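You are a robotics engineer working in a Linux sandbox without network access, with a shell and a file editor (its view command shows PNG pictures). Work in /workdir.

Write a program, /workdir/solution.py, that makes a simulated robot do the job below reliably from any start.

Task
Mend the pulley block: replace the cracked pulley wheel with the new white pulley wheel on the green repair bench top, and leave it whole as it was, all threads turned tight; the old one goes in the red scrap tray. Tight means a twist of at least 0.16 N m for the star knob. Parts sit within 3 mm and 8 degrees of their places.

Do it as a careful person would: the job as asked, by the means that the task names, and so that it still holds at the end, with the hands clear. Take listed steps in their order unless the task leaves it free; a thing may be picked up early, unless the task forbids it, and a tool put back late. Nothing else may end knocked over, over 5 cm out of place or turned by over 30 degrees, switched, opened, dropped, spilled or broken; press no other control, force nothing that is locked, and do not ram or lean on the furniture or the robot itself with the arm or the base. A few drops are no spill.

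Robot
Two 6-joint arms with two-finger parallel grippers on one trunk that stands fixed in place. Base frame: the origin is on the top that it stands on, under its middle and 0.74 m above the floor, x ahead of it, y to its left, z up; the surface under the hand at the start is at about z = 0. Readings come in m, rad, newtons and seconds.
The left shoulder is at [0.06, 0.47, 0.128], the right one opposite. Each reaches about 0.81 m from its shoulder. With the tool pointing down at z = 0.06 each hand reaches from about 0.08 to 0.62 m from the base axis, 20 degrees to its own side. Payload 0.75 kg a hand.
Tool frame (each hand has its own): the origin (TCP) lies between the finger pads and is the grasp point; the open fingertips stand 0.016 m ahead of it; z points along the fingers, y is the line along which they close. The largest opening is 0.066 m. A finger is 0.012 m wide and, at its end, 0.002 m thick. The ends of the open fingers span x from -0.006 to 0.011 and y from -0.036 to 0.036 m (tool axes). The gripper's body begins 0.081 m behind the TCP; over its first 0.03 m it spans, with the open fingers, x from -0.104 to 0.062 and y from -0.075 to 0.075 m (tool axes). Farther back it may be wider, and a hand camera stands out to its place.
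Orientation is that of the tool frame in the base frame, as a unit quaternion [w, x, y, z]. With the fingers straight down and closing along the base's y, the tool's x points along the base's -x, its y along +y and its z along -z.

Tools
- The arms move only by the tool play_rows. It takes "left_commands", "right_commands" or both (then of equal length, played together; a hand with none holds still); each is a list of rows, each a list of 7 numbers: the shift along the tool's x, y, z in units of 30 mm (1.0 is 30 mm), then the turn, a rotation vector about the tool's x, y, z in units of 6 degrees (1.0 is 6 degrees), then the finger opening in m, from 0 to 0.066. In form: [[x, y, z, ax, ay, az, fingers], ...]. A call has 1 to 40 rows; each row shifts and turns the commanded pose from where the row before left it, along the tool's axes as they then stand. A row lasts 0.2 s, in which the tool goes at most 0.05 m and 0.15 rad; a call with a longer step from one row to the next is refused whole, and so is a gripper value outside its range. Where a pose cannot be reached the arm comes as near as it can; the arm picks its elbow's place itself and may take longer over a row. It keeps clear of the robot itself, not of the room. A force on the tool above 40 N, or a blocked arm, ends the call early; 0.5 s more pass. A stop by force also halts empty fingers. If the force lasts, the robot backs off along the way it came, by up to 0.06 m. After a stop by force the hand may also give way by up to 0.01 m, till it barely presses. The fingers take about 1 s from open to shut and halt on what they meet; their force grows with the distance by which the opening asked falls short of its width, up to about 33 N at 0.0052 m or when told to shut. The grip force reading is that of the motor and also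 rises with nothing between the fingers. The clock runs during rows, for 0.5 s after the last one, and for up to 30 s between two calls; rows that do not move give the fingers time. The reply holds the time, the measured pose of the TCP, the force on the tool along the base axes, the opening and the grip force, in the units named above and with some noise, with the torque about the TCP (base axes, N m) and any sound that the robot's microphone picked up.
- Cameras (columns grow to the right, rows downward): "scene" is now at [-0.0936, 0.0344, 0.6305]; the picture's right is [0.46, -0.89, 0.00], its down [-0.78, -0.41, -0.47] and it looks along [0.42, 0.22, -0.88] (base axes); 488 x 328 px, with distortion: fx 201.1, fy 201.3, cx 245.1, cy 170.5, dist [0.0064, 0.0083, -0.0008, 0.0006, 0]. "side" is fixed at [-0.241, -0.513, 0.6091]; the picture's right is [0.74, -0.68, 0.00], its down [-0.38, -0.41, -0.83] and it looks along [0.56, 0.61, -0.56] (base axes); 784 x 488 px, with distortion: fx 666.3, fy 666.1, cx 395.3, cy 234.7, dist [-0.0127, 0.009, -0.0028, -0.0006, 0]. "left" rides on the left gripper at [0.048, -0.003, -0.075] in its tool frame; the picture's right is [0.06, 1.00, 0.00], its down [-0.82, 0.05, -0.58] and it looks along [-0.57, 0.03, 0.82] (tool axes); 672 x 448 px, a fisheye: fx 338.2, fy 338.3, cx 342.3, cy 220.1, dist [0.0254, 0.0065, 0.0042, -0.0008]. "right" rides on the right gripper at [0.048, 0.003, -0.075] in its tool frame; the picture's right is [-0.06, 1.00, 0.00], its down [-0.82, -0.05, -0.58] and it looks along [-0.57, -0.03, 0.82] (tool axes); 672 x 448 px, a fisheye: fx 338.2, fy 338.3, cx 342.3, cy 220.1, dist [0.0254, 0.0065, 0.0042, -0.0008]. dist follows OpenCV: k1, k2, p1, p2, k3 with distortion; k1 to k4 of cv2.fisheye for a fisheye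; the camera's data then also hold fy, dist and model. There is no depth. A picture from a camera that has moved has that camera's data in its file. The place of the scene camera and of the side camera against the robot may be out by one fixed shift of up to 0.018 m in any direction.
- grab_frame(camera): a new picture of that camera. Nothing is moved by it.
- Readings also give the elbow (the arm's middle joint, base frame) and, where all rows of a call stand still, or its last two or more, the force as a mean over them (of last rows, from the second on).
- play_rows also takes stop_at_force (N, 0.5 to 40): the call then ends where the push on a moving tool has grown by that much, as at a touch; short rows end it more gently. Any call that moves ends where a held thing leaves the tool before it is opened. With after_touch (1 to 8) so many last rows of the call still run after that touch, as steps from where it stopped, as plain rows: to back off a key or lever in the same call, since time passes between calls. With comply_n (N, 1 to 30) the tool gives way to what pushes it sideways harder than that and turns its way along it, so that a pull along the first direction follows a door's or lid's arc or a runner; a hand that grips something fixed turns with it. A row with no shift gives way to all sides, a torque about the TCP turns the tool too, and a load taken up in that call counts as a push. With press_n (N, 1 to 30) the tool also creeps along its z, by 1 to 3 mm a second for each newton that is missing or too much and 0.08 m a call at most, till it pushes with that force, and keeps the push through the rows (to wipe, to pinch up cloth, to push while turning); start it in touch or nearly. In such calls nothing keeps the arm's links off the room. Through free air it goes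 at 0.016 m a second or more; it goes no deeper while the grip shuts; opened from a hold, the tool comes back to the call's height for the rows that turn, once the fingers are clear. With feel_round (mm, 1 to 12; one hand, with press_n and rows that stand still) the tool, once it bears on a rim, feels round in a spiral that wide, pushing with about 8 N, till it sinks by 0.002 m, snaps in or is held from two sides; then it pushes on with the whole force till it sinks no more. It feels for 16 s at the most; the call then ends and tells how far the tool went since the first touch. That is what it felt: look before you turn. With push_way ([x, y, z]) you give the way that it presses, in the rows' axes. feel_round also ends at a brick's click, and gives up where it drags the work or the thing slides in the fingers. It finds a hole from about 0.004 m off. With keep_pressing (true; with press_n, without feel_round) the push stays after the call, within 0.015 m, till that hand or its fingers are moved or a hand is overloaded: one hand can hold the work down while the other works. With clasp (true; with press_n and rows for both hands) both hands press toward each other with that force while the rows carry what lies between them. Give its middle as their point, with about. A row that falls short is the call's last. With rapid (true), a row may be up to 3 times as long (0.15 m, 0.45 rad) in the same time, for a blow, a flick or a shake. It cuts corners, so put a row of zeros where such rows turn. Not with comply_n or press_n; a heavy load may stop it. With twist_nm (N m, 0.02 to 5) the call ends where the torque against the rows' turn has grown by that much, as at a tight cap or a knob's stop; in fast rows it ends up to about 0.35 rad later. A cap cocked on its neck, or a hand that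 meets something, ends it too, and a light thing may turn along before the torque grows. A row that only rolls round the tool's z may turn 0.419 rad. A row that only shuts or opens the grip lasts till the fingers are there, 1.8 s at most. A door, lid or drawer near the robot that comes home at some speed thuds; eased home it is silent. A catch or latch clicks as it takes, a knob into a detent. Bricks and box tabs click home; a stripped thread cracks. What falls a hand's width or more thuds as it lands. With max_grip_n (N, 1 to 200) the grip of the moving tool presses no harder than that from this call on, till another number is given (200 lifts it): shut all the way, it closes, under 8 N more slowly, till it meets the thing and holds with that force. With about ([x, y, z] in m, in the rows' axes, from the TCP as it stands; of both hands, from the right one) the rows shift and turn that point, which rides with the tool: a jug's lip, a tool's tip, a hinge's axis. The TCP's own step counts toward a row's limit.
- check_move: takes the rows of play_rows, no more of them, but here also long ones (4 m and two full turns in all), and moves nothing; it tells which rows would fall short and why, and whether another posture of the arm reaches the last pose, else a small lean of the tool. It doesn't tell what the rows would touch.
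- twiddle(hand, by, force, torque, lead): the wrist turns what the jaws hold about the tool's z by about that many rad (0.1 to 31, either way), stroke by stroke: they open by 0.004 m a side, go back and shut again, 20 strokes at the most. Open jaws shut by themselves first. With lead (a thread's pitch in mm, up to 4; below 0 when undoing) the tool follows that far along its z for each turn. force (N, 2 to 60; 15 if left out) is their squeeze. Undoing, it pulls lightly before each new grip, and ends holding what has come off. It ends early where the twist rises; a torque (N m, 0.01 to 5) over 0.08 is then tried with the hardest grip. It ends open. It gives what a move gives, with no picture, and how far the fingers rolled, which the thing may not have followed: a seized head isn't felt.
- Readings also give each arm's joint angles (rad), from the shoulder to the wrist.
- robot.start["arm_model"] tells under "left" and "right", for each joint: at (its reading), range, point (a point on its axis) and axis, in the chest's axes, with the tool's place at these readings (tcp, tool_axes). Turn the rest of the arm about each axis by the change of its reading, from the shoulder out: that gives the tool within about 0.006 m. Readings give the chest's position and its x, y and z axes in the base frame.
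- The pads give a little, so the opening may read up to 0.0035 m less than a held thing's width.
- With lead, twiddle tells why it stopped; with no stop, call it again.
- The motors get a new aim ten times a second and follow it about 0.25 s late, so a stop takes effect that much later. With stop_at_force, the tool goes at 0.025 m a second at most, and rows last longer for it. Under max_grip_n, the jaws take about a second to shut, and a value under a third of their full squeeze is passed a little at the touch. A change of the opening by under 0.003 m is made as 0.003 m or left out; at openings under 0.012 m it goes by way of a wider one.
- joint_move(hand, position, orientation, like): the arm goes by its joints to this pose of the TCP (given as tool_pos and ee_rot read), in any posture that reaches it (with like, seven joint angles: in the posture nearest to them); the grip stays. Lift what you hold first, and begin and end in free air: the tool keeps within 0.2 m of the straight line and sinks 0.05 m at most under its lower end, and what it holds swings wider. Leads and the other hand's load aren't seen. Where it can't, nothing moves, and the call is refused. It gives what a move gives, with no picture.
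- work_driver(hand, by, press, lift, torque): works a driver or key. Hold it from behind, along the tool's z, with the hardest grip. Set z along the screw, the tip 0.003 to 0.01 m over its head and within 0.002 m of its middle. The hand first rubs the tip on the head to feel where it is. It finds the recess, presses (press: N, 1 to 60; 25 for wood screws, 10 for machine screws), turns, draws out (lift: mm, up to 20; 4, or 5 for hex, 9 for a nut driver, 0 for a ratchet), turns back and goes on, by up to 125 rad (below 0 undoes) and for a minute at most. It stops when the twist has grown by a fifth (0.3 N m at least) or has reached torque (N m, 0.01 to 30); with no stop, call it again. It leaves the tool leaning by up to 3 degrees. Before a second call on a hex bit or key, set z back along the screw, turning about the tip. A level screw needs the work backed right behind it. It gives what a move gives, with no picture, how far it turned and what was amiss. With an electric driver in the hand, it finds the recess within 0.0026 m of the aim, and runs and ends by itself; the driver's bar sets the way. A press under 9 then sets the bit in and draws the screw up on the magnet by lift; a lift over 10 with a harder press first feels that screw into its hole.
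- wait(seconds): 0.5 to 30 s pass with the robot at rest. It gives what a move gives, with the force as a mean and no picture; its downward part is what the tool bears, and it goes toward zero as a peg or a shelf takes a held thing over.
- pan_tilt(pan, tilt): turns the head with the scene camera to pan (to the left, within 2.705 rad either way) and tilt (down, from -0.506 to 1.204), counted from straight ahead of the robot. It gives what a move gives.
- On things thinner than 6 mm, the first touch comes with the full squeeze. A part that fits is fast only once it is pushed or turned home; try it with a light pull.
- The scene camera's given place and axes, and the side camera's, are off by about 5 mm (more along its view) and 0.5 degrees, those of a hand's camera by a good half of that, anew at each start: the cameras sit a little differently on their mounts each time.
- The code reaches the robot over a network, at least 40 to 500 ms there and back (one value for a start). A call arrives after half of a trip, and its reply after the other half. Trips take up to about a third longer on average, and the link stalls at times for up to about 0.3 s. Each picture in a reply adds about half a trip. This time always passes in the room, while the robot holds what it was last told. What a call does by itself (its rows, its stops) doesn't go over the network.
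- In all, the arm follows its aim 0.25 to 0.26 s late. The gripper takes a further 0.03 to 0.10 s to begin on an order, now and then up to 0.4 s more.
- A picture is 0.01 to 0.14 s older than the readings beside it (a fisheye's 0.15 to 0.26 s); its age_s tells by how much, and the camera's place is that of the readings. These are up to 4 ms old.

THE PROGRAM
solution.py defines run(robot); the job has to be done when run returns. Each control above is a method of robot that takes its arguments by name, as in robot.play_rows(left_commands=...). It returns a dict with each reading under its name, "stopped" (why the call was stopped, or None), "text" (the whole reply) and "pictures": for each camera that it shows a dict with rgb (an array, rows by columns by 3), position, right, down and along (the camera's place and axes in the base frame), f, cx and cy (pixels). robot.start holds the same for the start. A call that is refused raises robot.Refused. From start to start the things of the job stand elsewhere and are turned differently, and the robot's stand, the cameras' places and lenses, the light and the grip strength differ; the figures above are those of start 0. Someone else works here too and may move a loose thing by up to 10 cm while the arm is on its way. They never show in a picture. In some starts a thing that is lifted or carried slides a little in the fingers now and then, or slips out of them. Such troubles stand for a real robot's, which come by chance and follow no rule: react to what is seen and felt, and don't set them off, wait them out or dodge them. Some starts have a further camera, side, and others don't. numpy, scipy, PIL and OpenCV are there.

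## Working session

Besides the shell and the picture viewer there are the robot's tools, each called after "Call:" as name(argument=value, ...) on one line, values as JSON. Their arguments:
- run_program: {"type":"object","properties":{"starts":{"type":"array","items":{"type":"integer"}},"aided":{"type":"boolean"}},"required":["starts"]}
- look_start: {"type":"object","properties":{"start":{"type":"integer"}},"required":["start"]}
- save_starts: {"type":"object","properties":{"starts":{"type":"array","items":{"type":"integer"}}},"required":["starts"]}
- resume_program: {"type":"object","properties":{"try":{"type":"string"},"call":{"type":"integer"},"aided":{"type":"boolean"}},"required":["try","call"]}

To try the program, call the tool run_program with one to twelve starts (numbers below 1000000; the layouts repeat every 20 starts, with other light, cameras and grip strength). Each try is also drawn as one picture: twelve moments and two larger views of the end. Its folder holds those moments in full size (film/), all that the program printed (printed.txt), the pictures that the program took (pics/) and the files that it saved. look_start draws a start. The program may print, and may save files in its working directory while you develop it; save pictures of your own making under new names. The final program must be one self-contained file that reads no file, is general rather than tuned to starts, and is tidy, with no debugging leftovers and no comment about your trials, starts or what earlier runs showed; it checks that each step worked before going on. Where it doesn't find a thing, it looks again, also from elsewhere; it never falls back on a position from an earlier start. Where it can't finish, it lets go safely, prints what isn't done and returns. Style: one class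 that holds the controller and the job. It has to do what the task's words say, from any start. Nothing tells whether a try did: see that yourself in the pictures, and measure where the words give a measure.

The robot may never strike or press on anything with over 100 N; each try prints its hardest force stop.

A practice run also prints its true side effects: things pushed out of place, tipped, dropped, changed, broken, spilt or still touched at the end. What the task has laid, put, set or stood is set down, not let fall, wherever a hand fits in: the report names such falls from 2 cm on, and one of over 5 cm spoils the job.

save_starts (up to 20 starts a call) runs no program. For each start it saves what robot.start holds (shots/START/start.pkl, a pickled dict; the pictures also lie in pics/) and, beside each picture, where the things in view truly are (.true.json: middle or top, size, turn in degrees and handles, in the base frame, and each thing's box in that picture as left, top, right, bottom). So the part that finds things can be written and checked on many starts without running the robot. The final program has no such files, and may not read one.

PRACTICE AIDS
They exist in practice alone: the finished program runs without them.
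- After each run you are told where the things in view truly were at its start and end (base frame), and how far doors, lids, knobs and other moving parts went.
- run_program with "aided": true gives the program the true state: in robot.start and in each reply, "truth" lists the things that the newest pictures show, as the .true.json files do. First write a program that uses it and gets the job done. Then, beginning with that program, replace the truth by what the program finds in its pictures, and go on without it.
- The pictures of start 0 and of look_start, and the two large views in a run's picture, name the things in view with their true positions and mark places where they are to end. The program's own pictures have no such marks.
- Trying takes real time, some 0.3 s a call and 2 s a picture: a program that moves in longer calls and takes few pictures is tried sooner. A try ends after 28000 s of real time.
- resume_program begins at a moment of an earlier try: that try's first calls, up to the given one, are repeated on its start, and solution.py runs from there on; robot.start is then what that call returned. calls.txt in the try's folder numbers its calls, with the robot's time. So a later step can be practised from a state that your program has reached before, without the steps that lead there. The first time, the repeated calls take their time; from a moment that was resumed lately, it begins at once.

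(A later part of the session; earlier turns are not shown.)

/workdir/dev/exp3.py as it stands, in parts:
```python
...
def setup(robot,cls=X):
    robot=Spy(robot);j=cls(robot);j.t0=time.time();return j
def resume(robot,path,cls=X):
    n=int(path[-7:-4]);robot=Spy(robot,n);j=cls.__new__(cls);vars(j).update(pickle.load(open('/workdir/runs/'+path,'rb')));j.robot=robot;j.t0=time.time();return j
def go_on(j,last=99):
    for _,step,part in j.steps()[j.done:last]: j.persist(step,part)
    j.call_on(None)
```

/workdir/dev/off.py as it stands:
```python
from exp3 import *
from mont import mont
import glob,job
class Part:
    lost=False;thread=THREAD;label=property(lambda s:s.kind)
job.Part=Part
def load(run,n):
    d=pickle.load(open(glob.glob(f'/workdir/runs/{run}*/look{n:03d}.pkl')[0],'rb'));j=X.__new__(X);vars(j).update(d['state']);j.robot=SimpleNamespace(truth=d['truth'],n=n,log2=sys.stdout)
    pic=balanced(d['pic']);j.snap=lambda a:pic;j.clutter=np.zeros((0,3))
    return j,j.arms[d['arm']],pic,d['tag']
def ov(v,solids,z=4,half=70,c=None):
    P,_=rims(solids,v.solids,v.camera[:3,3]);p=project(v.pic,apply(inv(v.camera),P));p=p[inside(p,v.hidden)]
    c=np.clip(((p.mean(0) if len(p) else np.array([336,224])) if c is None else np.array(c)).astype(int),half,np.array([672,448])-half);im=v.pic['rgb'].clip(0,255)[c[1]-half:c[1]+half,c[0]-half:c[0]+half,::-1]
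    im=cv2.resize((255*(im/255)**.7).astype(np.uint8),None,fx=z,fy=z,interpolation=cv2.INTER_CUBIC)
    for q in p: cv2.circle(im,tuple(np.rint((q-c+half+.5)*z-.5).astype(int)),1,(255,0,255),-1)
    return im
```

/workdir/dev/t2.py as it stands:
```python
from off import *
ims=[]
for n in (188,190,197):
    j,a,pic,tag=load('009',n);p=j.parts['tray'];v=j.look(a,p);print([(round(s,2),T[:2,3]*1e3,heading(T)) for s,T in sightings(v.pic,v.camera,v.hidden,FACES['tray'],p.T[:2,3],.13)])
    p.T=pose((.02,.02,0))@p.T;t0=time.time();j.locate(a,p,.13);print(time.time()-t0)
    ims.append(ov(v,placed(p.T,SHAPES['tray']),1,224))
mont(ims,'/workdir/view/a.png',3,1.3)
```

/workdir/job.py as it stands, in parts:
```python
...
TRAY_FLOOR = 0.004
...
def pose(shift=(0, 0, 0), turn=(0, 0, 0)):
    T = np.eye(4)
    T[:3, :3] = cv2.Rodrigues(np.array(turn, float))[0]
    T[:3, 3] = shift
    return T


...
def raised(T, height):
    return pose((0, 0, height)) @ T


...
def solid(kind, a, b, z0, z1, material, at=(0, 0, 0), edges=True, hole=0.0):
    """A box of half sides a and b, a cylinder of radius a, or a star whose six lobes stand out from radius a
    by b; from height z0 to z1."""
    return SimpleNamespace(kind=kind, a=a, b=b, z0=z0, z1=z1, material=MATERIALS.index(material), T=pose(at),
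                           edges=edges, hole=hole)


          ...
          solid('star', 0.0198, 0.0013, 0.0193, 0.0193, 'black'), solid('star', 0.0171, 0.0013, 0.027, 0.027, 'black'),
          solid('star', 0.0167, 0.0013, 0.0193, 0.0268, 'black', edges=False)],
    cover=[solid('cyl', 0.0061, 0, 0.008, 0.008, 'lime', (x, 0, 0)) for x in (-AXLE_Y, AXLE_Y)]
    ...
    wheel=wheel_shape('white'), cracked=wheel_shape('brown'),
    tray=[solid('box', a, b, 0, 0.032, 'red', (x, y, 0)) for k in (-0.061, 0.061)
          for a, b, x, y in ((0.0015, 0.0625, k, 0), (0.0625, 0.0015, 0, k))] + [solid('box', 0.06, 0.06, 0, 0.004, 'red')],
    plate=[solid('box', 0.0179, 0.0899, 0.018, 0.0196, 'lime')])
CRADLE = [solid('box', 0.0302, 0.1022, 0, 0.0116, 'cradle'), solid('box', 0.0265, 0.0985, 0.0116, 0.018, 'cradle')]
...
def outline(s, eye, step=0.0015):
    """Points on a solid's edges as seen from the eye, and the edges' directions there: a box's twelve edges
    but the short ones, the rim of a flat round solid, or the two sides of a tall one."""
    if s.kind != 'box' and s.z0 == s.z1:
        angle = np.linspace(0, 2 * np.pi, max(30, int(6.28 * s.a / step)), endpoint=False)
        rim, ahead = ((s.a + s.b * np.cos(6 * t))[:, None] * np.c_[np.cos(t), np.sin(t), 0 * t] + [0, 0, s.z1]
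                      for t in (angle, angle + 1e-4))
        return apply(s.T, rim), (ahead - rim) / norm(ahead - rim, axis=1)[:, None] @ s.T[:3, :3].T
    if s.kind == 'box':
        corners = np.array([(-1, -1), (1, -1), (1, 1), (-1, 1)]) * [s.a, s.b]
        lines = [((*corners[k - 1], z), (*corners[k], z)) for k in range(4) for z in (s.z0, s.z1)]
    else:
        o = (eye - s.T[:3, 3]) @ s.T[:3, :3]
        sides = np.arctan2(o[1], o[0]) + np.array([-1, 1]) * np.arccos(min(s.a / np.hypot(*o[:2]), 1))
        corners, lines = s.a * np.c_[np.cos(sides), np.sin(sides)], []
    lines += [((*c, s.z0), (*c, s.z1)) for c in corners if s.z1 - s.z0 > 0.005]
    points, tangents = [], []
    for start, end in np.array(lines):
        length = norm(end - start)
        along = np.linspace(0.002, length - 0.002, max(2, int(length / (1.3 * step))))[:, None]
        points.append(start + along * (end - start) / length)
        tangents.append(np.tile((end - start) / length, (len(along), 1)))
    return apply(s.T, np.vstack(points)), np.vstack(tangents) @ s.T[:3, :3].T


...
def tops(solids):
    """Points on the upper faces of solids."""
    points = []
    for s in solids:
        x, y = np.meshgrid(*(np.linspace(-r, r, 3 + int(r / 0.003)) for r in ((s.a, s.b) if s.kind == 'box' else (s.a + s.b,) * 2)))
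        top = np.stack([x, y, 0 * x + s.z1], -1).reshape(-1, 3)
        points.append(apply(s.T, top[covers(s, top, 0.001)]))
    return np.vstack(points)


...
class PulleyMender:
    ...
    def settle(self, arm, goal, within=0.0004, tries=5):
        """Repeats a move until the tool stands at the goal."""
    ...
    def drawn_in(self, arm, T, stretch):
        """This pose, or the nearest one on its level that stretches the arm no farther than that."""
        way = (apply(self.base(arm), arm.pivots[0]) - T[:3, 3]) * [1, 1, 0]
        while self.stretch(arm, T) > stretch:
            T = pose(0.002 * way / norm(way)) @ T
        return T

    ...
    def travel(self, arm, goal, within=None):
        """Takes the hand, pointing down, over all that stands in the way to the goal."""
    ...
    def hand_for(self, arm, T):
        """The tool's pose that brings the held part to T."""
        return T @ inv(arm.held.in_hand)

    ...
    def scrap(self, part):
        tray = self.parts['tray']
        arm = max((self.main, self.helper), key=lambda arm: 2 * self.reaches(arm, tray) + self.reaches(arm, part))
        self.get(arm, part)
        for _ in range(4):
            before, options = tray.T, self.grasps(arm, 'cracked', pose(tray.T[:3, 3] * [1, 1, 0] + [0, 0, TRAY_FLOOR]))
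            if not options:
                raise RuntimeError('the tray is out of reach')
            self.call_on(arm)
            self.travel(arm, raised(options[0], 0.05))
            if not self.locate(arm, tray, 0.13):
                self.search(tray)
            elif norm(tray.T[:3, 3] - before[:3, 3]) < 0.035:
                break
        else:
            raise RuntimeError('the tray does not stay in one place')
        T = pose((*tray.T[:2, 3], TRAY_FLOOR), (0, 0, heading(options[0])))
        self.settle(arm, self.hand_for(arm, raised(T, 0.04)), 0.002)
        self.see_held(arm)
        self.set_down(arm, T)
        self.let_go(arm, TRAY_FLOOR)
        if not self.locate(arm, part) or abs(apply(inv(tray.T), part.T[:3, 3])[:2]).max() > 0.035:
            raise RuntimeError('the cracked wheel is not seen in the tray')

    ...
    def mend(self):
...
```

View /workdir/view/a.png

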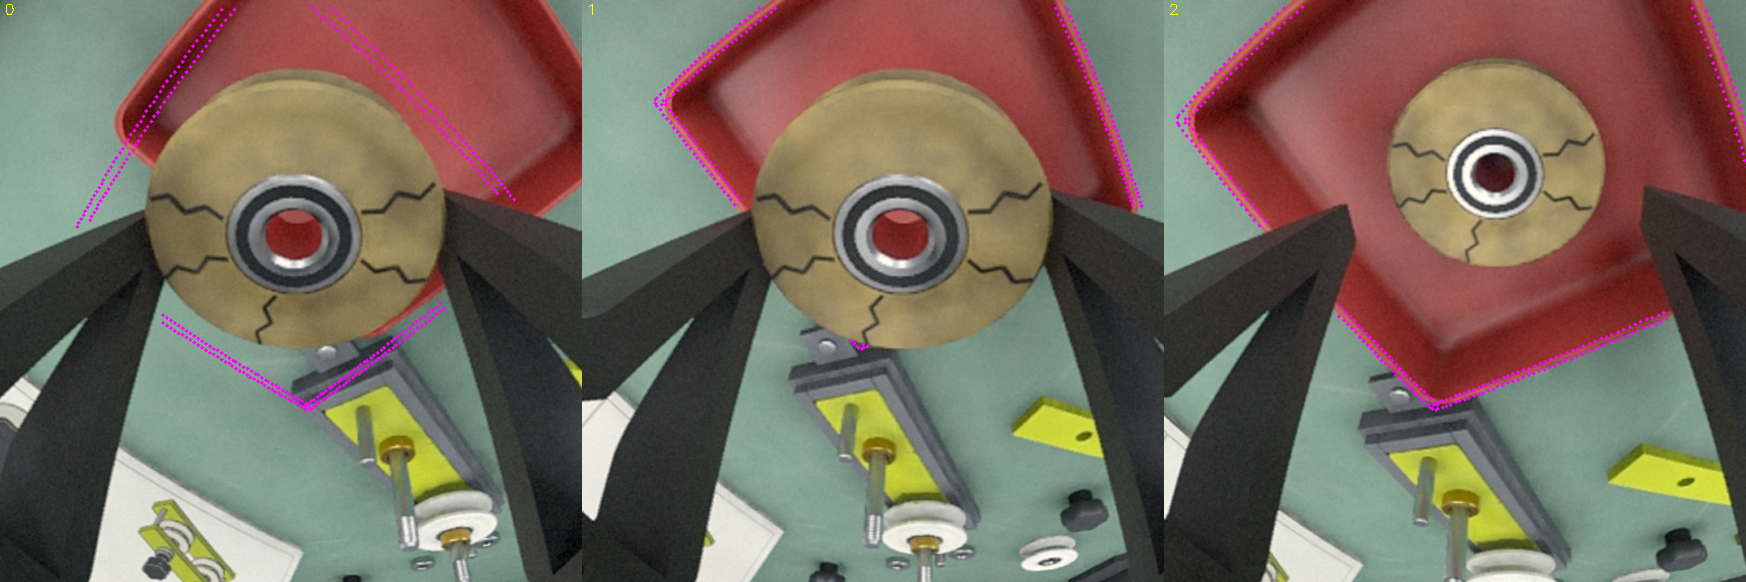

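```bash
cd /workdir && python3 - <<'E'
s=open('job.py').read()
def rep(a,b,n=1):
    global s
    assert s.count(a)==n,(a,s.count(a))
    s=s.replace(a,b)
rep('''    tray=[solid('box', a, b, 0, 0.032, 'red', (x, y, 0)) for k in (-0.061, 0.061)
          for a, b, x, y in ((0.0015, 0.0625, k, 0), (0.0625, 0.0015, 0, k))] + [solid('box', 0.06, 0.06, 0, 0.004, 'red')],
''','''    tray=[solid('box', 0.0625, 0.0625, 0.032, 0.032, 'red'), solid('box', 0.06, 0.06, 0, TRAY_FLOOR, 'red', edges=False)]
    + [solid('box', a, b, 0, 0.0318, 'red', (x, y, 0), False) for k in (-0.061, 0.061)
       for a, b, x, y in ((0.0015, 0.0625, k, 0), (0.0625, 0.0015, 0, k))],
''')
rep("""          solid('star', 0.0167, 0.0013, 0.0193, 0.0268, 'black', edges=False)],""","""          solid('star', 0.0167, 0.0013, 0.0193, 0.0268, 'black', edges=False),
          solid('star', 0.0195, 0.0013, 0.019, 0.0192, 'black', edges=False)],""")
rep("""    points = []
    for s in solids:
        x, y = np.meshgrid""","""    points = []
    for s in (s for s in solids if s.z1 > s.z0):
        x, y = np.meshgrid""")
rep("for k in range(4) for z in (s.z0, s.z1)]","for k in range(4) for z in {s.z0, s.z1}]")
rep("self.travel(arm, raised(options[0], 0.05))","self.travel(arm, self.drawn_in(arm, raised(options[0], 0.05) @ pose((0.04, 0, 0)), 0.585))")
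rep("""        self.settle(arm, self.hand_for(arm, raised(T, 0.04)), 0.002)
""","""        self.settle(arm, self.hand_for(arm, raised(T, 0.042)), 0.002)
""")
open('job.py','w').write(s)
E
cd dev; python3 t2.py; cat > ../solution.py <<'E'
import sys; sys.path[:0]=['/workdir','/workdir/dev']
from exp3 import *
def run(robot):
    j=setup(robot);j.mend();print('end',j.robot.n,round(time.time()-j.t0))
E
```

```text
[(0.7, array([ -79.81, -200.12]), np.float64(0.17453292519943295)), (0.42, array([ 110.19, -197.62]), np.float64(1.1344640137963142)), (0.33, array([-104.81, -142.62]), np.float64(0.6981317007977318))]
  188 locate tray True [ -76.35 -202.86   -0.04] change [-46.54 -17.74  -0.04 -65.51] [0.14, 0.84, 0.0]
0.3465077877044678
[(0.67, array([ -76. , -205.5]), np.float64(0.2617993877991494)), (0.41, array([  96.5, -150.5]), np.float64(0.7853981633974483)), (0.33, array([-176. ,  -80.5]), np.float64(0.08726646259971647))]
  190 locate tray True [ -76.72 -200.59   -0.03] change [ -20.72  -17.59   -0.03 1574.75] [0.17, 0.87, 0.0]
0.3373873233795166
[(0.81, array([ -73.5, -198. ]), np.float64(0.17453292519943295)), (0.43, array([ -11., -193.]), np.float64(-0.0)), (0.33, array([  89., -163.]), np.float64(1.3962634015954636))]
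  197 locate tray True [ -76.04 -203.09   -0.02] change [ -20.04  -20.09   -0.02 1577.48] [0.15, 0.91, 0.14]
0.3524162769317627
```

Call:
run_program(starts=[21], aided=true)

```text
start 21: the program ran to its end; ended at 918 s after 539 calls; force stops 0; side effects: none; picture: runs/010_start21/film.png
truly, at the start (base frame, m): white pulley wheel middle [0.25, 0.101, 0.037], turned -90.0 degrees; white pulley wheel middle [0.351, 0.064, 0.009], turned 30.0 degrees; cover plate middle [0.25, 0.058, 0.058], turned -90.0 degrees; thick washer middle [0.25, 0.101, 0.066], turned -90.0 degrees; thick washer middle [0.25, 0.015, 0.066], turned -90.0 degrees; star knob middle [0.25, 0.101, 0.084], turned -90.0 degrees; star knob middle [0.25, 0.015, 0.084], turned -90.0 degrees; cracked pulley wheel middle [0.25, 0.015, 0.037], turned -90.0 degrees; red scrap tray top [0.135, -0.131, 0.004], turned -85.0 degrees; axle plate middle [0.25, 0.058, 0.047], turned -90.0 degrees; red scrap tray middle [0.135, -0.131, 0.016], turned -85.0 degrees; valve stem middle [0.23, -0.287, 0.041], turned -90.0 degrees; pulley leaflet middle [0.559, -0.046, 0.133], turned -76.0 degrees; tap body middle [0.318, -0.312, 0.032], turned -90.0 degrees; valve stem middle [0.23, -0.332, 0.041], turned -90.0 degrees; black gasket middle [0.23, -0.374, 0.039], turned -90.0 degrees
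truly, at the end (base frame, m): white pulley wheel middle [0.251, 0.101, 0.037], turned -91.0 degrees; white pulley wheel middle [0.25, 0.014, 0.037], turned -5.0 degrees; cover plate middle [0.25, 0.058, 0.058], turned -90.0 degrees; thick washer middle [0.25, 0.101, 0.066], turned -90.0 degrees; thick washer middle [0.25, 0.015, 0.066], turned -81.0 degrees; star knob middle [0.25, 0.101, 0.084], turned 63.0 degrees; star knob middle [0.25, 0.015, 0.084], turned 150.0 degrees; cracked pulley wheel middle [0.134, -0.13, 0.013], turned -105.0 degrees; red scrap tray top [0.133, -0.129, 0.004], turned -85.0 degrees; black gasket middle [0.23, -0.374, 0.039], turned -90.0 degrees; black gasket middle [0.23, -0.416, 0.039], turned -90.0 degrees; tap body middle [0.318, -0.392, 0.032], turned -90.0 degrees; valve stem middle [0.23, -0.332, 0.041], turned -90.0 degrees; tap body middle [0.318, -0.312, 0.032], turned -90.0 degrees; valve stem middle [0.23, -0.287, 0.041], turned -90.0 degrees; red scrap tray middle [0.133, -0.129, 0.016], turned -85.0 degrees
Trying again, because row 2 steps farther than a row can; nothing moved.
Trying again, because row 2 steps farther than a row can; nothing moved.
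Trying again, because row 2 steps farther than a row can; nothing moved.
Trying again, because row 2 steps farther than a row can; nothing moved.
Trying again, because row 2 steps farther than a row can; nothing moved.
Trying again, because row 2 steps farther than a row can; nothing moved.
Trying again, because row 2 steps farther than a row can; nothing moved.
Trying again, because row 2 steps farther than a row can; nothing moved.
end 531 1491
```

Call:
run_program(starts=[35], aided=true)

```text
start 35: the program ran to its end; ended at 218 s after 92 calls; force stops 0; side effects: none; picture: runs/011_start35/film.png
truly, at the start (base frame, m): white pulley wheel middle [0.25, 0.0, 0.037], turned -90.0 degrees; white pulley wheel middle [0.115, 0.176, 0.009], turned 48.0 degrees; cover plate middle [0.25, -0.043, 0.058], turned -90.0 degrees; thick washer middle [0.25, 0.0, 0.066], turned -90.0 degrees; thick washer middle [0.25, -0.086, 0.066], turned -90.0 degrees; star knob middle [0.25, 0.0, 0.084], turned -90.0 degrees; star knob middle [0.25, -0.086, 0.084], turned -90.0 degrees; cracked pulley wheel middle [0.25, -0.085, 0.037], turned -90.0 degrees; red scrap tray top [0.256, -0.242, 0.004], turned -92.0 degrees; pulley leaflet middle [0.466, 0.001, 0.133], turned -93.0 degrees; axle plate middle [0.25, -0.043, 0.047], turned -90.0 degrees; tap body middle [0.318, -0.412, 0.032], turned -90.0 degrees; valve stem middle [0.23, -0.388, 0.041], turned -90.0 degrees; valve stem middle [0.23, -0.433, 0.041], turned -90.0 degrees; red scrap tray middle [0.256, -0.242, 0.016], turned -92.0 degrees; tap body middle [0.318, -0.492, 0.032], turned -90.0 degrees
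truly, at the end (base frame, m): white pulley wheel middle [0.25, 0.001, 0.037], turned -90.0 degrees; white pulley wheel middle [0.115, 0.176, 0.009], turned 48.0 degrees; cover plate middle [0.25, -0.042, 0.058], turned -90.0 degrees; thick washer middle [0.25, 0.001, 0.066], turned -90.0 degrees; thick washer middle [0.25, -0.085, 0.066], turned -90.0 degrees; star knob middle [0.25, 0.001, 0.093], turned -142.0 degrees; star knob middle [0.25, -0.085, 0.084], turned -90.0 degrees; cracked pulley wheel middle [0.25, -0.085, 0.037], turned -90.0 degrees; red scrap tray top [0.256, -0.242, 0.004], turned -92.0 degrees; valve stem middle [0.23, -0.388, 0.041], turned -90.0 degrees; tap body middle [0.318, -0.412, 0.032], turned -90.0 degrees; valve stem middle [0.23, -0.433, 0.041], turned -90.0 degrees; black gasket middle [0.23, -0.474, 0.039], turned -90.0 degrees; tap body middle [0.318, -0.492, 0.032], turned -90.0 degrees; black gasket middle [0.23, -0.516, 0.039], turned -90.0 degrees; red scrap tray middle [0.256, -0.242, 0.016], turned -92.0 degrees
truly, parts that move: yellow welcome box lid flap turns from 90 (shut) to 0 (open) degrees: 0 at the start, 0 to 0 on the way, 0 at the end
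Trying again, because row 2 steps farther than a row can; nothing moved.
Trying again, because row 2 steps farther than a row can; nothing moved.
Trying again, because row 2 steps farther than a row can; nothing moved.
Trying again, because row 2 steps farther than a row can; nothing moved.
Trying again, because row 2 steps farther than a row can; nothing moved.
Stopped, because that went wrong five times. Not done: take off the knob, take off the knob, take off the washer, take off the washer, take off the cover, take off the spacer, scrap the cracked wheel, fit the new wheel, fit the spacer, fit the cover, fit the washer, fit the washer, fit the knob, fit the knob.
end 87 326
```

```bash
cd /workdir; ls -l --time-style=full-iso runs/010_start21/{look005.pkl,log.txt} runs/011_start35/{look005.pkl,log.txt}; cut -c1-200 runs/010_start21/log.txt | grep -v "stroke 0\.[02]" | head -230
```

```text
-rw-r--r-- 1 agent agent  14880 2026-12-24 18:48:36.058953835 +0000 runs/010_start21/log.txt
-rw-r--r-- 1 agent agent 917615 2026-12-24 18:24:02.255042329 +0000 runs/010_start21/look005.pkl
-rw-r--r-- 1 agent agent   1769 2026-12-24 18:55:15.820495337 +0000 runs/011_start35/log.txt
-rw-r--r-- 1 agent agent 917599 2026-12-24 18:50:21.491927187 +0000 runs/011_start35/look005.pkl
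  5 block right True [ -11.78   -0.22   -0.2    50.9    21.05 -138.92]
  7 block right True [-0.74 -1.45  0.57 -2.27 -0.94 -0.3 ]
  9 block right True [-0.07 -0.07  0.48 -2.65 -0.81 -0.22]
  11 block right True [-0.06  0.04  0.2  -0.57  0.49 -0.16]
  13 block right True [-0.31 -0.2  -0.32 -0.13 -0.5  -0.  ]
  16 block left True [  4.55 -13.35   3.63 -65.     7.69   6.3 ]
  18 block left True [-2.66  7.05  1.86 -5.76 -0.02 -1.92]
  20 block left True [-0.03 -0.14 -0.49  1.26 -1.46 -1.2 ]
  22 block left True [ 0.24  0.12 -0.27  0.7   1.46 -0.06]
  24 block left True [-0.39  0.03 -0.43  0.48 -0.29  0.14]
  24 CHECKPOINT 0 prepare [] clock 52.1 wall 75
  26 locate knob True [  0.46 -43.17  70.63] change [ 0.46 -0.07 -0.37 -2.41] [0.79]
  34 stroke -5.19 True turns 5.23 off [ 0.5   0.11 -3.77] w 0.0332 Fz 7.6 Tz -0.02
  34 FREE HANDS None
  39 locate knob True [  0.84 -43.14  71.96] change [  0.84  -0.04  -0.28 -58.81] [0.82]
  48 stroke -5.24 True turns 4.39 off [-0.6   1.68 -1.9 ] w 0.0347 Fz -1.8 Tz -0.04
  48 FREE HANDS None
  53 locate knob True [  0.17 -42.6   73.33] change [ 0.17  0.5  -0.16  0.04] [0.8]
  62 stroke -5.25 True turns 3.56 off [ 0.45 -1.69  0.14] w 0.0347 Fz 0.9 Tz -0.06
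  64 stroke -5.24 True turns 2.73 off [ 0.38 -0.65 -0.44] w 0.0347 Fz 3.1 Tz -0.04
  64 FREE HANDS None
  69 locate knob True [  0.36 -43.09  75.85] change [  0.36   0.01  -0.13 -21.89] [0.76]
  76 stroke -5.26 True turns 1.90 off [ 0.4  -0.4  -0.65] w 0.0347 Fz 6.6 Tz -0.04
  76 FREE HANDS None
  81 locate knob True [  0.46 -43.81  77.02] change [ 0.46 -0.71 -0.22 14.11] [0.8]
  92 stroke -5.25 True turns 1.06 off [-0.16 -0.22  2.46] w 0.0347 Fz -0.5 Tz -0.05
  94 stroke -5.23 True turns 0.23 off [-0.54 -0.92  3.21] w 0.0347 Fz -0.2 Tz -0.05
  96 stroke -5.24 True turns -0.60 off [-0.51 -0.12  3.1 ] w 0.0347 Fz -1.2 Tz -0.03
  97 gripped knob [-0.36  0.   26.95] tcp [  0.12 -43.99 107.03] w 0.0347 F [-0.1, 1.4, -0.5] q6 2.61
  98 pull error 1.7 F -4.0
  98 fast False
  101 held knob [-1.27  0.08 27.27] change [  0.9    0.08  -0.31  -0.     2.51 -12.69] foot [ 92.35 146.06  38.63] [0.69, 0.79]
  103 set down 0.7 tcp [ 90.48 150.03  28.01] w 0.0347 F [1.1, -0.5, 3.2] q6 -0.1
  107 locate knob True [ 90.54 148.61   0.09] change [-0.84 -0.44  0.09  0.82] [0.79, 0.78, 0.0]
  107 CHECKPOINT 1 lay_aside ['knob'] clock 214.2 wall 325
  109 locate knob True [ 0.01 42.46 70.78] change [ 0.01 -0.64 -0.22 -4.17] [0.84]
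  116 stroke -5.27 True turns 5.21 off [ 0.04  1.37 -3.3 ] w 0.0332 Fz 4.6 Tz -0.07
  116 FREE HANDS None
  121 locate knob True [-0.1  42.87 71.85] change [-0.1  -0.23 -0.41 17.66] [0.8]
  131 stroke -5.25 True turns 4.38 off [ 0.44 -1.1   0.66] w 0.0347 Fz 4.8 Tz -0.01
  133 stroke -5.24 True turns 3.55 off [ 0.13 -1.15  0.36] w 0.0347 Fz 1.9 Tz -0.02
  135 stroke -5.23 True turns 2.72 off [ 0.32 -0.65  0.05] w 0.0347 Fz 1.6 Tz -0.07
  135 FREE HANDS None
  140 locate knob True [ 0.07 42.19 75.71] change [  0.07  -0.91  -0.29 -14.13] [0.85]
  145 stroke -5.26 True turns 1.88 off [ 0.24  2.17 -1.48] w 0.0347 Fz 5.6 Tz -0.01
  145 FREE HANDS None
  150 locate knob True [ 0.15 42.76 77.04] change [ 0.15 -0.34 -0.2  14.65] [0.82]
  156 stroke -5.25 True turns 1.05 off [0.06 1.4  3.42] w 0.0347 Fz 0.9 Tz -0.06
  158 stroke -5.24 True turns 0.22 off [-0.03 -0.06  3.31] w 0.0347 Fz -0.6 Tz -0.05
  160 stroke -5.23 True turns -0.61 off [-0.16  0.54  2.87] w 0.0347 Fz -0.2 Tz -0.02
  161 gripped knob [ 0.48  0.   26.62] tcp [ -0.1   43.49 106.69] w 0.0347 F [-0.6, 1.8, 0.5] q6 2.61
  162 pull error -3.7 F -4.2
  162 fast False
  165 held knob [ 0.74 -0.1  26.  ] change [ -0.26  -0.1    0.62   0.     2.36 -15.43] foot [  4.85 187.23  38.1 ] [0.64, 0.82]
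  167 set down 1.0 tcp [  7.11 184.64  26.97] w 0.0347 F [-1.5, 1.9, 12.6] q6 -0.79
  171 locate knob True [  6.17 184.37   0.16] change [  -0.81   -0.84    0.16 2078.64] [0.83, 0.85]
  171 CHECKPOINT 2 lay_aside ['knob'] clock 351.4 wall 548
  173 plate [0.23 0.39 0.  ] [0.48]
  179 gripped washer [ 3.65  0.   17.07] tcp [  0.95 -46.35  79.07] w 0.0251 F [-1.4, 5.6, 1.3] q6 -0.48
  182 held washer [ 4.1   0.11 16.69] change [-0.45  0.11  0.38 -0.    3.28  0.  ] foot [-89.44 -41.08  37.56] [0.89]
  184 set down -0.1 tcp [-84.86 -42.67  16.62] w 0.0251 F [0.6, -0.8, 5.2] q6 1.26
  188 locate washer True [-89.98 -43.14  -0.62] change [-1.1  -0.65 -0.62 -0.  ] [0.7, 0.69, 0.0]
  188 CHECKPOINT 3 lay_aside ['washer'] clock 377.5 wall 584
  190 plate [ 0.32  1.11 -3.12] [0.66]
  198 gripped washer [ 5.55  0.   23.15] tcp [ 0.43 38.82 85.19] w 0.0248 F [0.6, -0.6, 1.4] q6 -0.56
  201 held washer [ 4.69 -0.01 23.  ] change [ 0.85 -0.01  0.15  0.    2.08  0.  ] foot [-173.64   67.09   36.05] [0.83]
  204 set down -1.4 tcp [-169.05   63.52   21.62] w 0.0248 F [0.0, 4.0, 12.8] q6 0.65
  208 locate washer True [-173.38   67.     -0.52] change [-1.18  0.2  -0.52 -0.  ] [0.86, 0.85, 0.0, 0.0]
  208 CHECKPOINT 4 lay_aside ['washer'] clock 405.6 wall 615
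  210 plate [ 0.39  0.65 -0.57] [0.66]
  219 gripped cover [ 5.74  0.   19.84] tcp [-0.07 -5.06 73.85] w 0.0316 F [-0.6, 1.5, 0.0] q6 -0.51
  222 held cover [ 6.16  0.02 18.71] change [-0.43  0.02  1.13 -0.   -0.37  1.75] foot [-104.13  104.31   41.64] [0.85]
  224 set down 0.1 tcp [-101.26   94.76   18.84] w 0.0316 F [-0.7, 0.3, 9.8] q6 -0.35
  228 locate cover True [-101.59  100.74    0.04] change [  -0.49   -0.21    0.04 3141.18] [0.84, 0.84, 0.41, 0.66]
  228 CHECKPOINT 5 lay_aside ['cover'] clock 432.4 wall 644
  230 plate [0.59 0.82 0.45] [0.81]
  236 gripped spacer [ 4.74  0.   17.12] tcp [  0.82 -47.01  63.12] w 0.0189 F [-1.8, 4.7, 0.9] q6 -0.48
  239 held spacer [ 3.71  0.02 17.17] change [ 1.03  0.02 -0.06  0.    0.81 -0.  ] foot [-171.04  138.15   41.08] [0.88]
  242 set down -1.0 tcp [-174.31  134.15   16.23] w 0.0192 F [-2.2, 2.6, 12.1] q6 -0.14
  246 locate spacer True [-174.44  138.42   -0.67] change [-0.27  0.62 -0.67 -0.  ] [0.95, 0.95, 0.0, 0.0]
  246 CHECKPOINT 6 lay_aside ['spacer'] clock 459.2 wall 677
  249 plate [0.12 0.5  1.66] [0.68]
  254 gripped cracked wheel [ 3.46  0.   16.35] tcp [  0.23 -39.02  44.32] w 0.057 F [1.3, 3.1, 8.3] q6 -0.43
  257 locate tray True [-116.   -187.94   -0.25] change [-25.69  13.2   -0.25 -95.75] [0.09, 0.91, 0.0]
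  259 held cracked wheel [ 3.26 -0.02 15.7 ] change [ 0.2  -0.02  0.65 -0.   -8.66 -0.  ] foot [-116.57 -187.17   47.35] [0.98]
  261 set down 1.3 tcp [-114.11 -184.2    20.97] w 0.057 F [-0.3, -1.7, 11.0] q6 -0.02
  265 locate cracked wheel True [-115.93 -186.6     3.2 ] change [-1.07  0.81 -0.8   0.  ] [0.9, 0.88]
  265 CHECKPOINT 7 scrap ['cracked wheel'] clock 491.6 wall 716
  268 plate [0.47 0.7  0.7 ] [0.86]
  270 locate new wheel True [101.5    6.22   0.57] change [ -5.54  -8.36   0.57 -87.27] [0.15, 0.96, 0.17]
  279 gripped new wheel [ 4.31  0.   17.89] tcp [104.11   2.86  18.48] w 0.0573 F [1.2, 0.2, 4.7] q6 -0.09
  285 held new wheel [ 4.25  0.1  17.32] change [ 0.06  0.1   0.57 -0.    1.69  0.  ] foot [  0.71 -42.29  90.38] [0.97]
  289 threaded 4.3 [0. 0.] tcp [  0.52 -46.64  94.99] w 0.0573 F [1.7, -2.5, 1.7] q6 -0.48
  290 held new wheel [ 4.27  0.1  17.3 ] change [-0.02 -0.    0.02 -0.    0.62  0.  ] foot [  0.61 -42.39  77.68] [0.96]
  292 set down 1.2 tcp [  0.79 -47.72  46.46] w 0.0573 F [0.1, -0.8, 2.2] q6 -0.48
  296 plate [ 0.23  0.44 -0.3 ] [0.72]
  296 seat share [0.89]
  296 CHECKPOINT 8 put_back ['new wheel'] clock 535.3 wall 770
  298 locate spacer True [-174.2   138.28   -1.05] change [ 0.24 -0.14 -0.38 -0.  ] [1.0, 0.95, 0.0, 0.0]
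  306 gripped spacer [ 4.18  0.   17.51] tcp [-172.56  134.43   16.47] w 0.0195 F [-0.6, -2.1, 2.5] q6 0.11
  313 held spacer [ 3.49  0.17 17.62] change [ 0.69  0.17 -0.11 -0.    1.4   0.  ] foot [ -0.69 -43.46  89.94] [0.85]
  320 threaded 5.4 [0. 0.] tcp [ -0.08 -46.33  94.18] w 0.0195 F [3.9, -9.6, -0.3] q6 -0.47
  321 held spacer [ 3.52  0.05 17.62] change [-0.03 -0.11  0.   -0.    1.13  0.  ] foot [ -0.02 -42.8   76.57] [0.91]
  323 set down -0.5 tcp [  0.8  -47.03  63.18] w 0.0195 F [0.6, 0.3, 7.3] q6 -0.47
  327 plate [-0.13  0.54  2.13] [0.78]
  327 seat share [0.61]
  327 CHECKPOINT 9 put_back ['spacer'] clock 573.5 wall 829
  329 locate cover True [-101.67  101.15   -0.35] change [-0.08  0.41 -0.39  1.17] [0.84, 0.84, 0.42, 0.66]
  339 gripped cover [ 5.89  0.   18.74] tcp [-102.11   95.24   18.38] w 0.0316 F [-0.4, 1.3, 0.6] q6 -0.36
  344 held cover [ 5.15  0.02 18.14] change [ 0.73  0.02  0.59  0.   -0.27 -1.52] foot [ 0.36 -1.07 90.48] [0.83]
  351 threaded 5.8 [0. 0.] tcp [ 0.21 -4.27 94.36] w 0.0316 F [0.6, 0.5, 0.9] q6 -0.51
  352 held cover [ 5.23  0.03 18.16] change [-0.07  0.01 -0.02  0.    3.07  0.94] foot [ 0.2   0.99 76.2 ] [0.84]
  354 set down 0.8 tcp [-0.04 -4.76 73.01] w 0.0316 F [0.1, 0.9, 8.9] q6 -0.51
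  358 plate [-0.05  0.28 -0.75] [0.79]
  358 seat share [0.92]
  358 CHECKPOINT 10 put_back ['cover'] clock 610.9 wall 884
  360 locate washer True [-89.3  -42.28  -0.94] change [ 0.68  0.86 -0.32 -0.  ] [0.74, 0.66]
  366 gripped washer [ 3.41  0.   17.65] tcp [-85.49 -41.69  16.69] w 0.0254 F [-0.9, 4.1, 4.4] q6 0.99
  371 held washer [ 2.98  0.06 17.07] change [ 0.43  0.06  0.58  0.    1.45 -0.  ] foot [ -0.22 -42.28  90.48] [0.94]
  374 threaded 5.7 [0. 0.] tcp [  0.28 -46.05  93.41] w 0.0254 F [1.3, -1.9, 2.2] q6 -0.48
  375 held washer [ 3.06  0.05 16.92] change [-0.08 -0.01  0.15  0.    1.17 -0.  ] foot [  0.34 -43.05  76.47] [0.89]
  377 set down 0.1 tcp [  0.22 -45.5   79.06] w 0.0254 F [0.7, -0.2, 7.0] q6 -0.48
  381 plate [ 0.67 -0.01 -0.  ] [0.5]
  381 seat share [0.94]
  381 CHECKPOINT 11 put_back ['washer'] clock 640.4 wall 930
  383 locate washer True [-173.09   67.01   -0.75] change [  0.29   0.01  -0.23 781.51] [0.86, 0.87, 0.0, 0.0]
  392 gripped washer [ 1.31  0.   17.64] tcp [-172.83   65.23   16.89] w 0.0248 F [0.4, 3.0, -1.0] q6 0.64
  395 held washer [ 0.65  0.07 17.84] change [ 0.66  0.07 -0.19  0.    1.17 -0.  ] foot [-0.34 42.35 91.42] [0.98]
  398 threaded 4.9 [0. 0.] tcp [ 0.67 42.98 94.89] w 0.0248 F [-0.1, -0.5, 2.0] q6 -0.56
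  399 held washer [ 0.67  0.08 17.78] change [-0.02  0.01  0.06  0.    2.03 -0.  ] foot [ 0.76 43.63 77.12] [0.99]
  401 set down 0.2 tcp [ 1.01 42.13 79.97] w 0.0248 F [-1.5, 1.7, 5.6] q6 -0.56
  405 plate [-0.12 -0.43  1.94] [0.81]
  405 seat share [0.93]
  405 CHECKPOINT 12 put_back ['washer'] clock 670.5 wall 984
  407 locate knob True [ 90.18 148.75   0.39] change [-0.36  0.14  0.3  -8.88] [0.88, 0.87, 0.0]
  416 gripped knob [ 1.18  0.   25.44] tcp [ 90.23 147.25  25.84] w 0.0347 F [0.8, -0.5, 0.0] q6 -0.11
  423 held knob [ 2.05 -0.04 25.05] change [-0.86 -0.04  0.39  0.    0.53  3.67] foot [  1.04 -44.33  91.41] [0.55, 0.38]
  430 threaded 2.1 [0. 0.] tcp [  0.65 -41.94 104.91] w 0.0347 F [-1.6, 2.3, 8.3] q6 2.6
  431 stroke 5.22 True turns 0.83 off [ -91.24 -191.05   78.72] w 0.0347 Fz 10.2 Tz 0.06
  432 pull error 2.8 F -10.7
  433 pull error -0.7 F -4.2
  433 fast True
  438 stroke 5.25 True turns 1.66 off [-0.44  0.84 -3.92] w 0.0347 Fz 1.9 Tz 0.05
  440 stroke 5.23 True turns 2.49 off [ 0.32  0.87 -5.98] w 0.0332 Fz 0.6 Tz 0.01
  442 stroke 5.24 True turns 3.32 off [ 0.58  0.65 -5.63] w 0.0332 Fz -0.1 Tz 0.03
  444 stroke 5.24 True turns 4.16 off [ 0.28  1.05 -5.21] w 0.0332 Fz 0.7 Tz 0.08
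  446 stroke 5.23 True turns 4.99 off [ 1.11  0.56 -1.87] w 0.0347 Fz 0.2 Tz 0.05
  448 stroke 5.24 True turns 5.82 off [ 0.94 -0.1  -0.79] w 0.0347 Fz 0.2 Tz 0.05
  463 locate knob True [ -0.4  -43.41  70.9 ] change [-0.74  0.13 -0.1  36.53] [0.56]
  463 CHECKPOINT 13 put_back ['knob'] clock 785.3 wall 1241
  465 plate [ 0.96  0.12 -1.15] [0.67]
  467 locate knob True [  6.69 184.36   0.05] change [ 0.52 -0.   -0.1  13.44] [0.83, 0.85, 0.0, 0.0]
  470 gripped knob [-0.74  0.   22.45] tcp [  6.04 184.56  22.51] w 0.0347 F [1.1, -0.1, 3.9] q6 0.25
  475 held knob [-1.14  0.1  22.4 ] change [ 0.4   0.1   0.05 -0.    2.11 -4.1 ] foot [ 1.14 43.43 91.64] [0.65, 0.68]
  482 threaded 1.6 [0. 0.] tcp [  1.01  40.41 102.82] w 0.0347 F [-0.6, -0.1, 6.3] q6 2.62
  483 stroke 5.24 True turns 0.83 off [  -4.73 -142.58   76.72] w 0.0347 Fz 0.5 Tz 0.04
  484 pull error 2.7 F -12.7
  485 pull error -1.6 F -3.5
  485 fast True
  490 stroke 5.24 True turns 1.66 off [-0.84 -0.12  2.77] w 0.0347 Fz -5.4 Tz 0.04
  492 stroke 5.23 True turns 2.50 off [ 0.37 -1.45  6.65] w 0.0347 Fz -1.4 Tz 0.05
  492 FREE HANDS None
  497 locate knob True [-0.13 42.81 76.21] change [  -1.14   -0.41   -0.12 -478.26] [0.83]
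  505 stroke 5.23 True turns 3.33 off [ 0.25  0.21 -1.85] w 0.0347 Fz 3.9 Tz 0.01
  507 stroke 5.25 True turns 4.16 off [-0.87  1.09 -3.66] w 0.0347 Fz 0.7 Tz 0.02
  509 stroke 5.23 True turns 4.99 off [-0.04  0.44 -3.26] w 0.0347 Fz -0.1 Tz 0.07
  511 stroke 5.24 True turns 5.82 off [ 0.32  0.47 -2.53] w 0.035 Fz 0.3 Tz 0.02
  514 stroke 0.11 True turns 5.85 off [0.84 0.34 0.65] w 0.0347 Fz 1.0 Tz 0.06
  515 stroke 0.16 True turns 5.87 off [0.83 0.3  0.59] w 0.0347 Fz 0.4 Tz 0.03
  519 stroke 0.16 True turns 5.99 off [0.85 0.25 0.33] w 0.0347 Fz 0.7 Tz 0.05
  521 stroke 0.11 True turns 6.04 off [0.9  0.19 0.3 ] w 0.0347 Fz -0.4 Tz 0.12
  530 locate knob True [-0.05 43.12 70.7 ] change [ 0.08  0.32 -0.3  24.56] [0.57]
  530 CHECKPOINT 14 put_back ['knob'] clock 913.2 wall 1489
```

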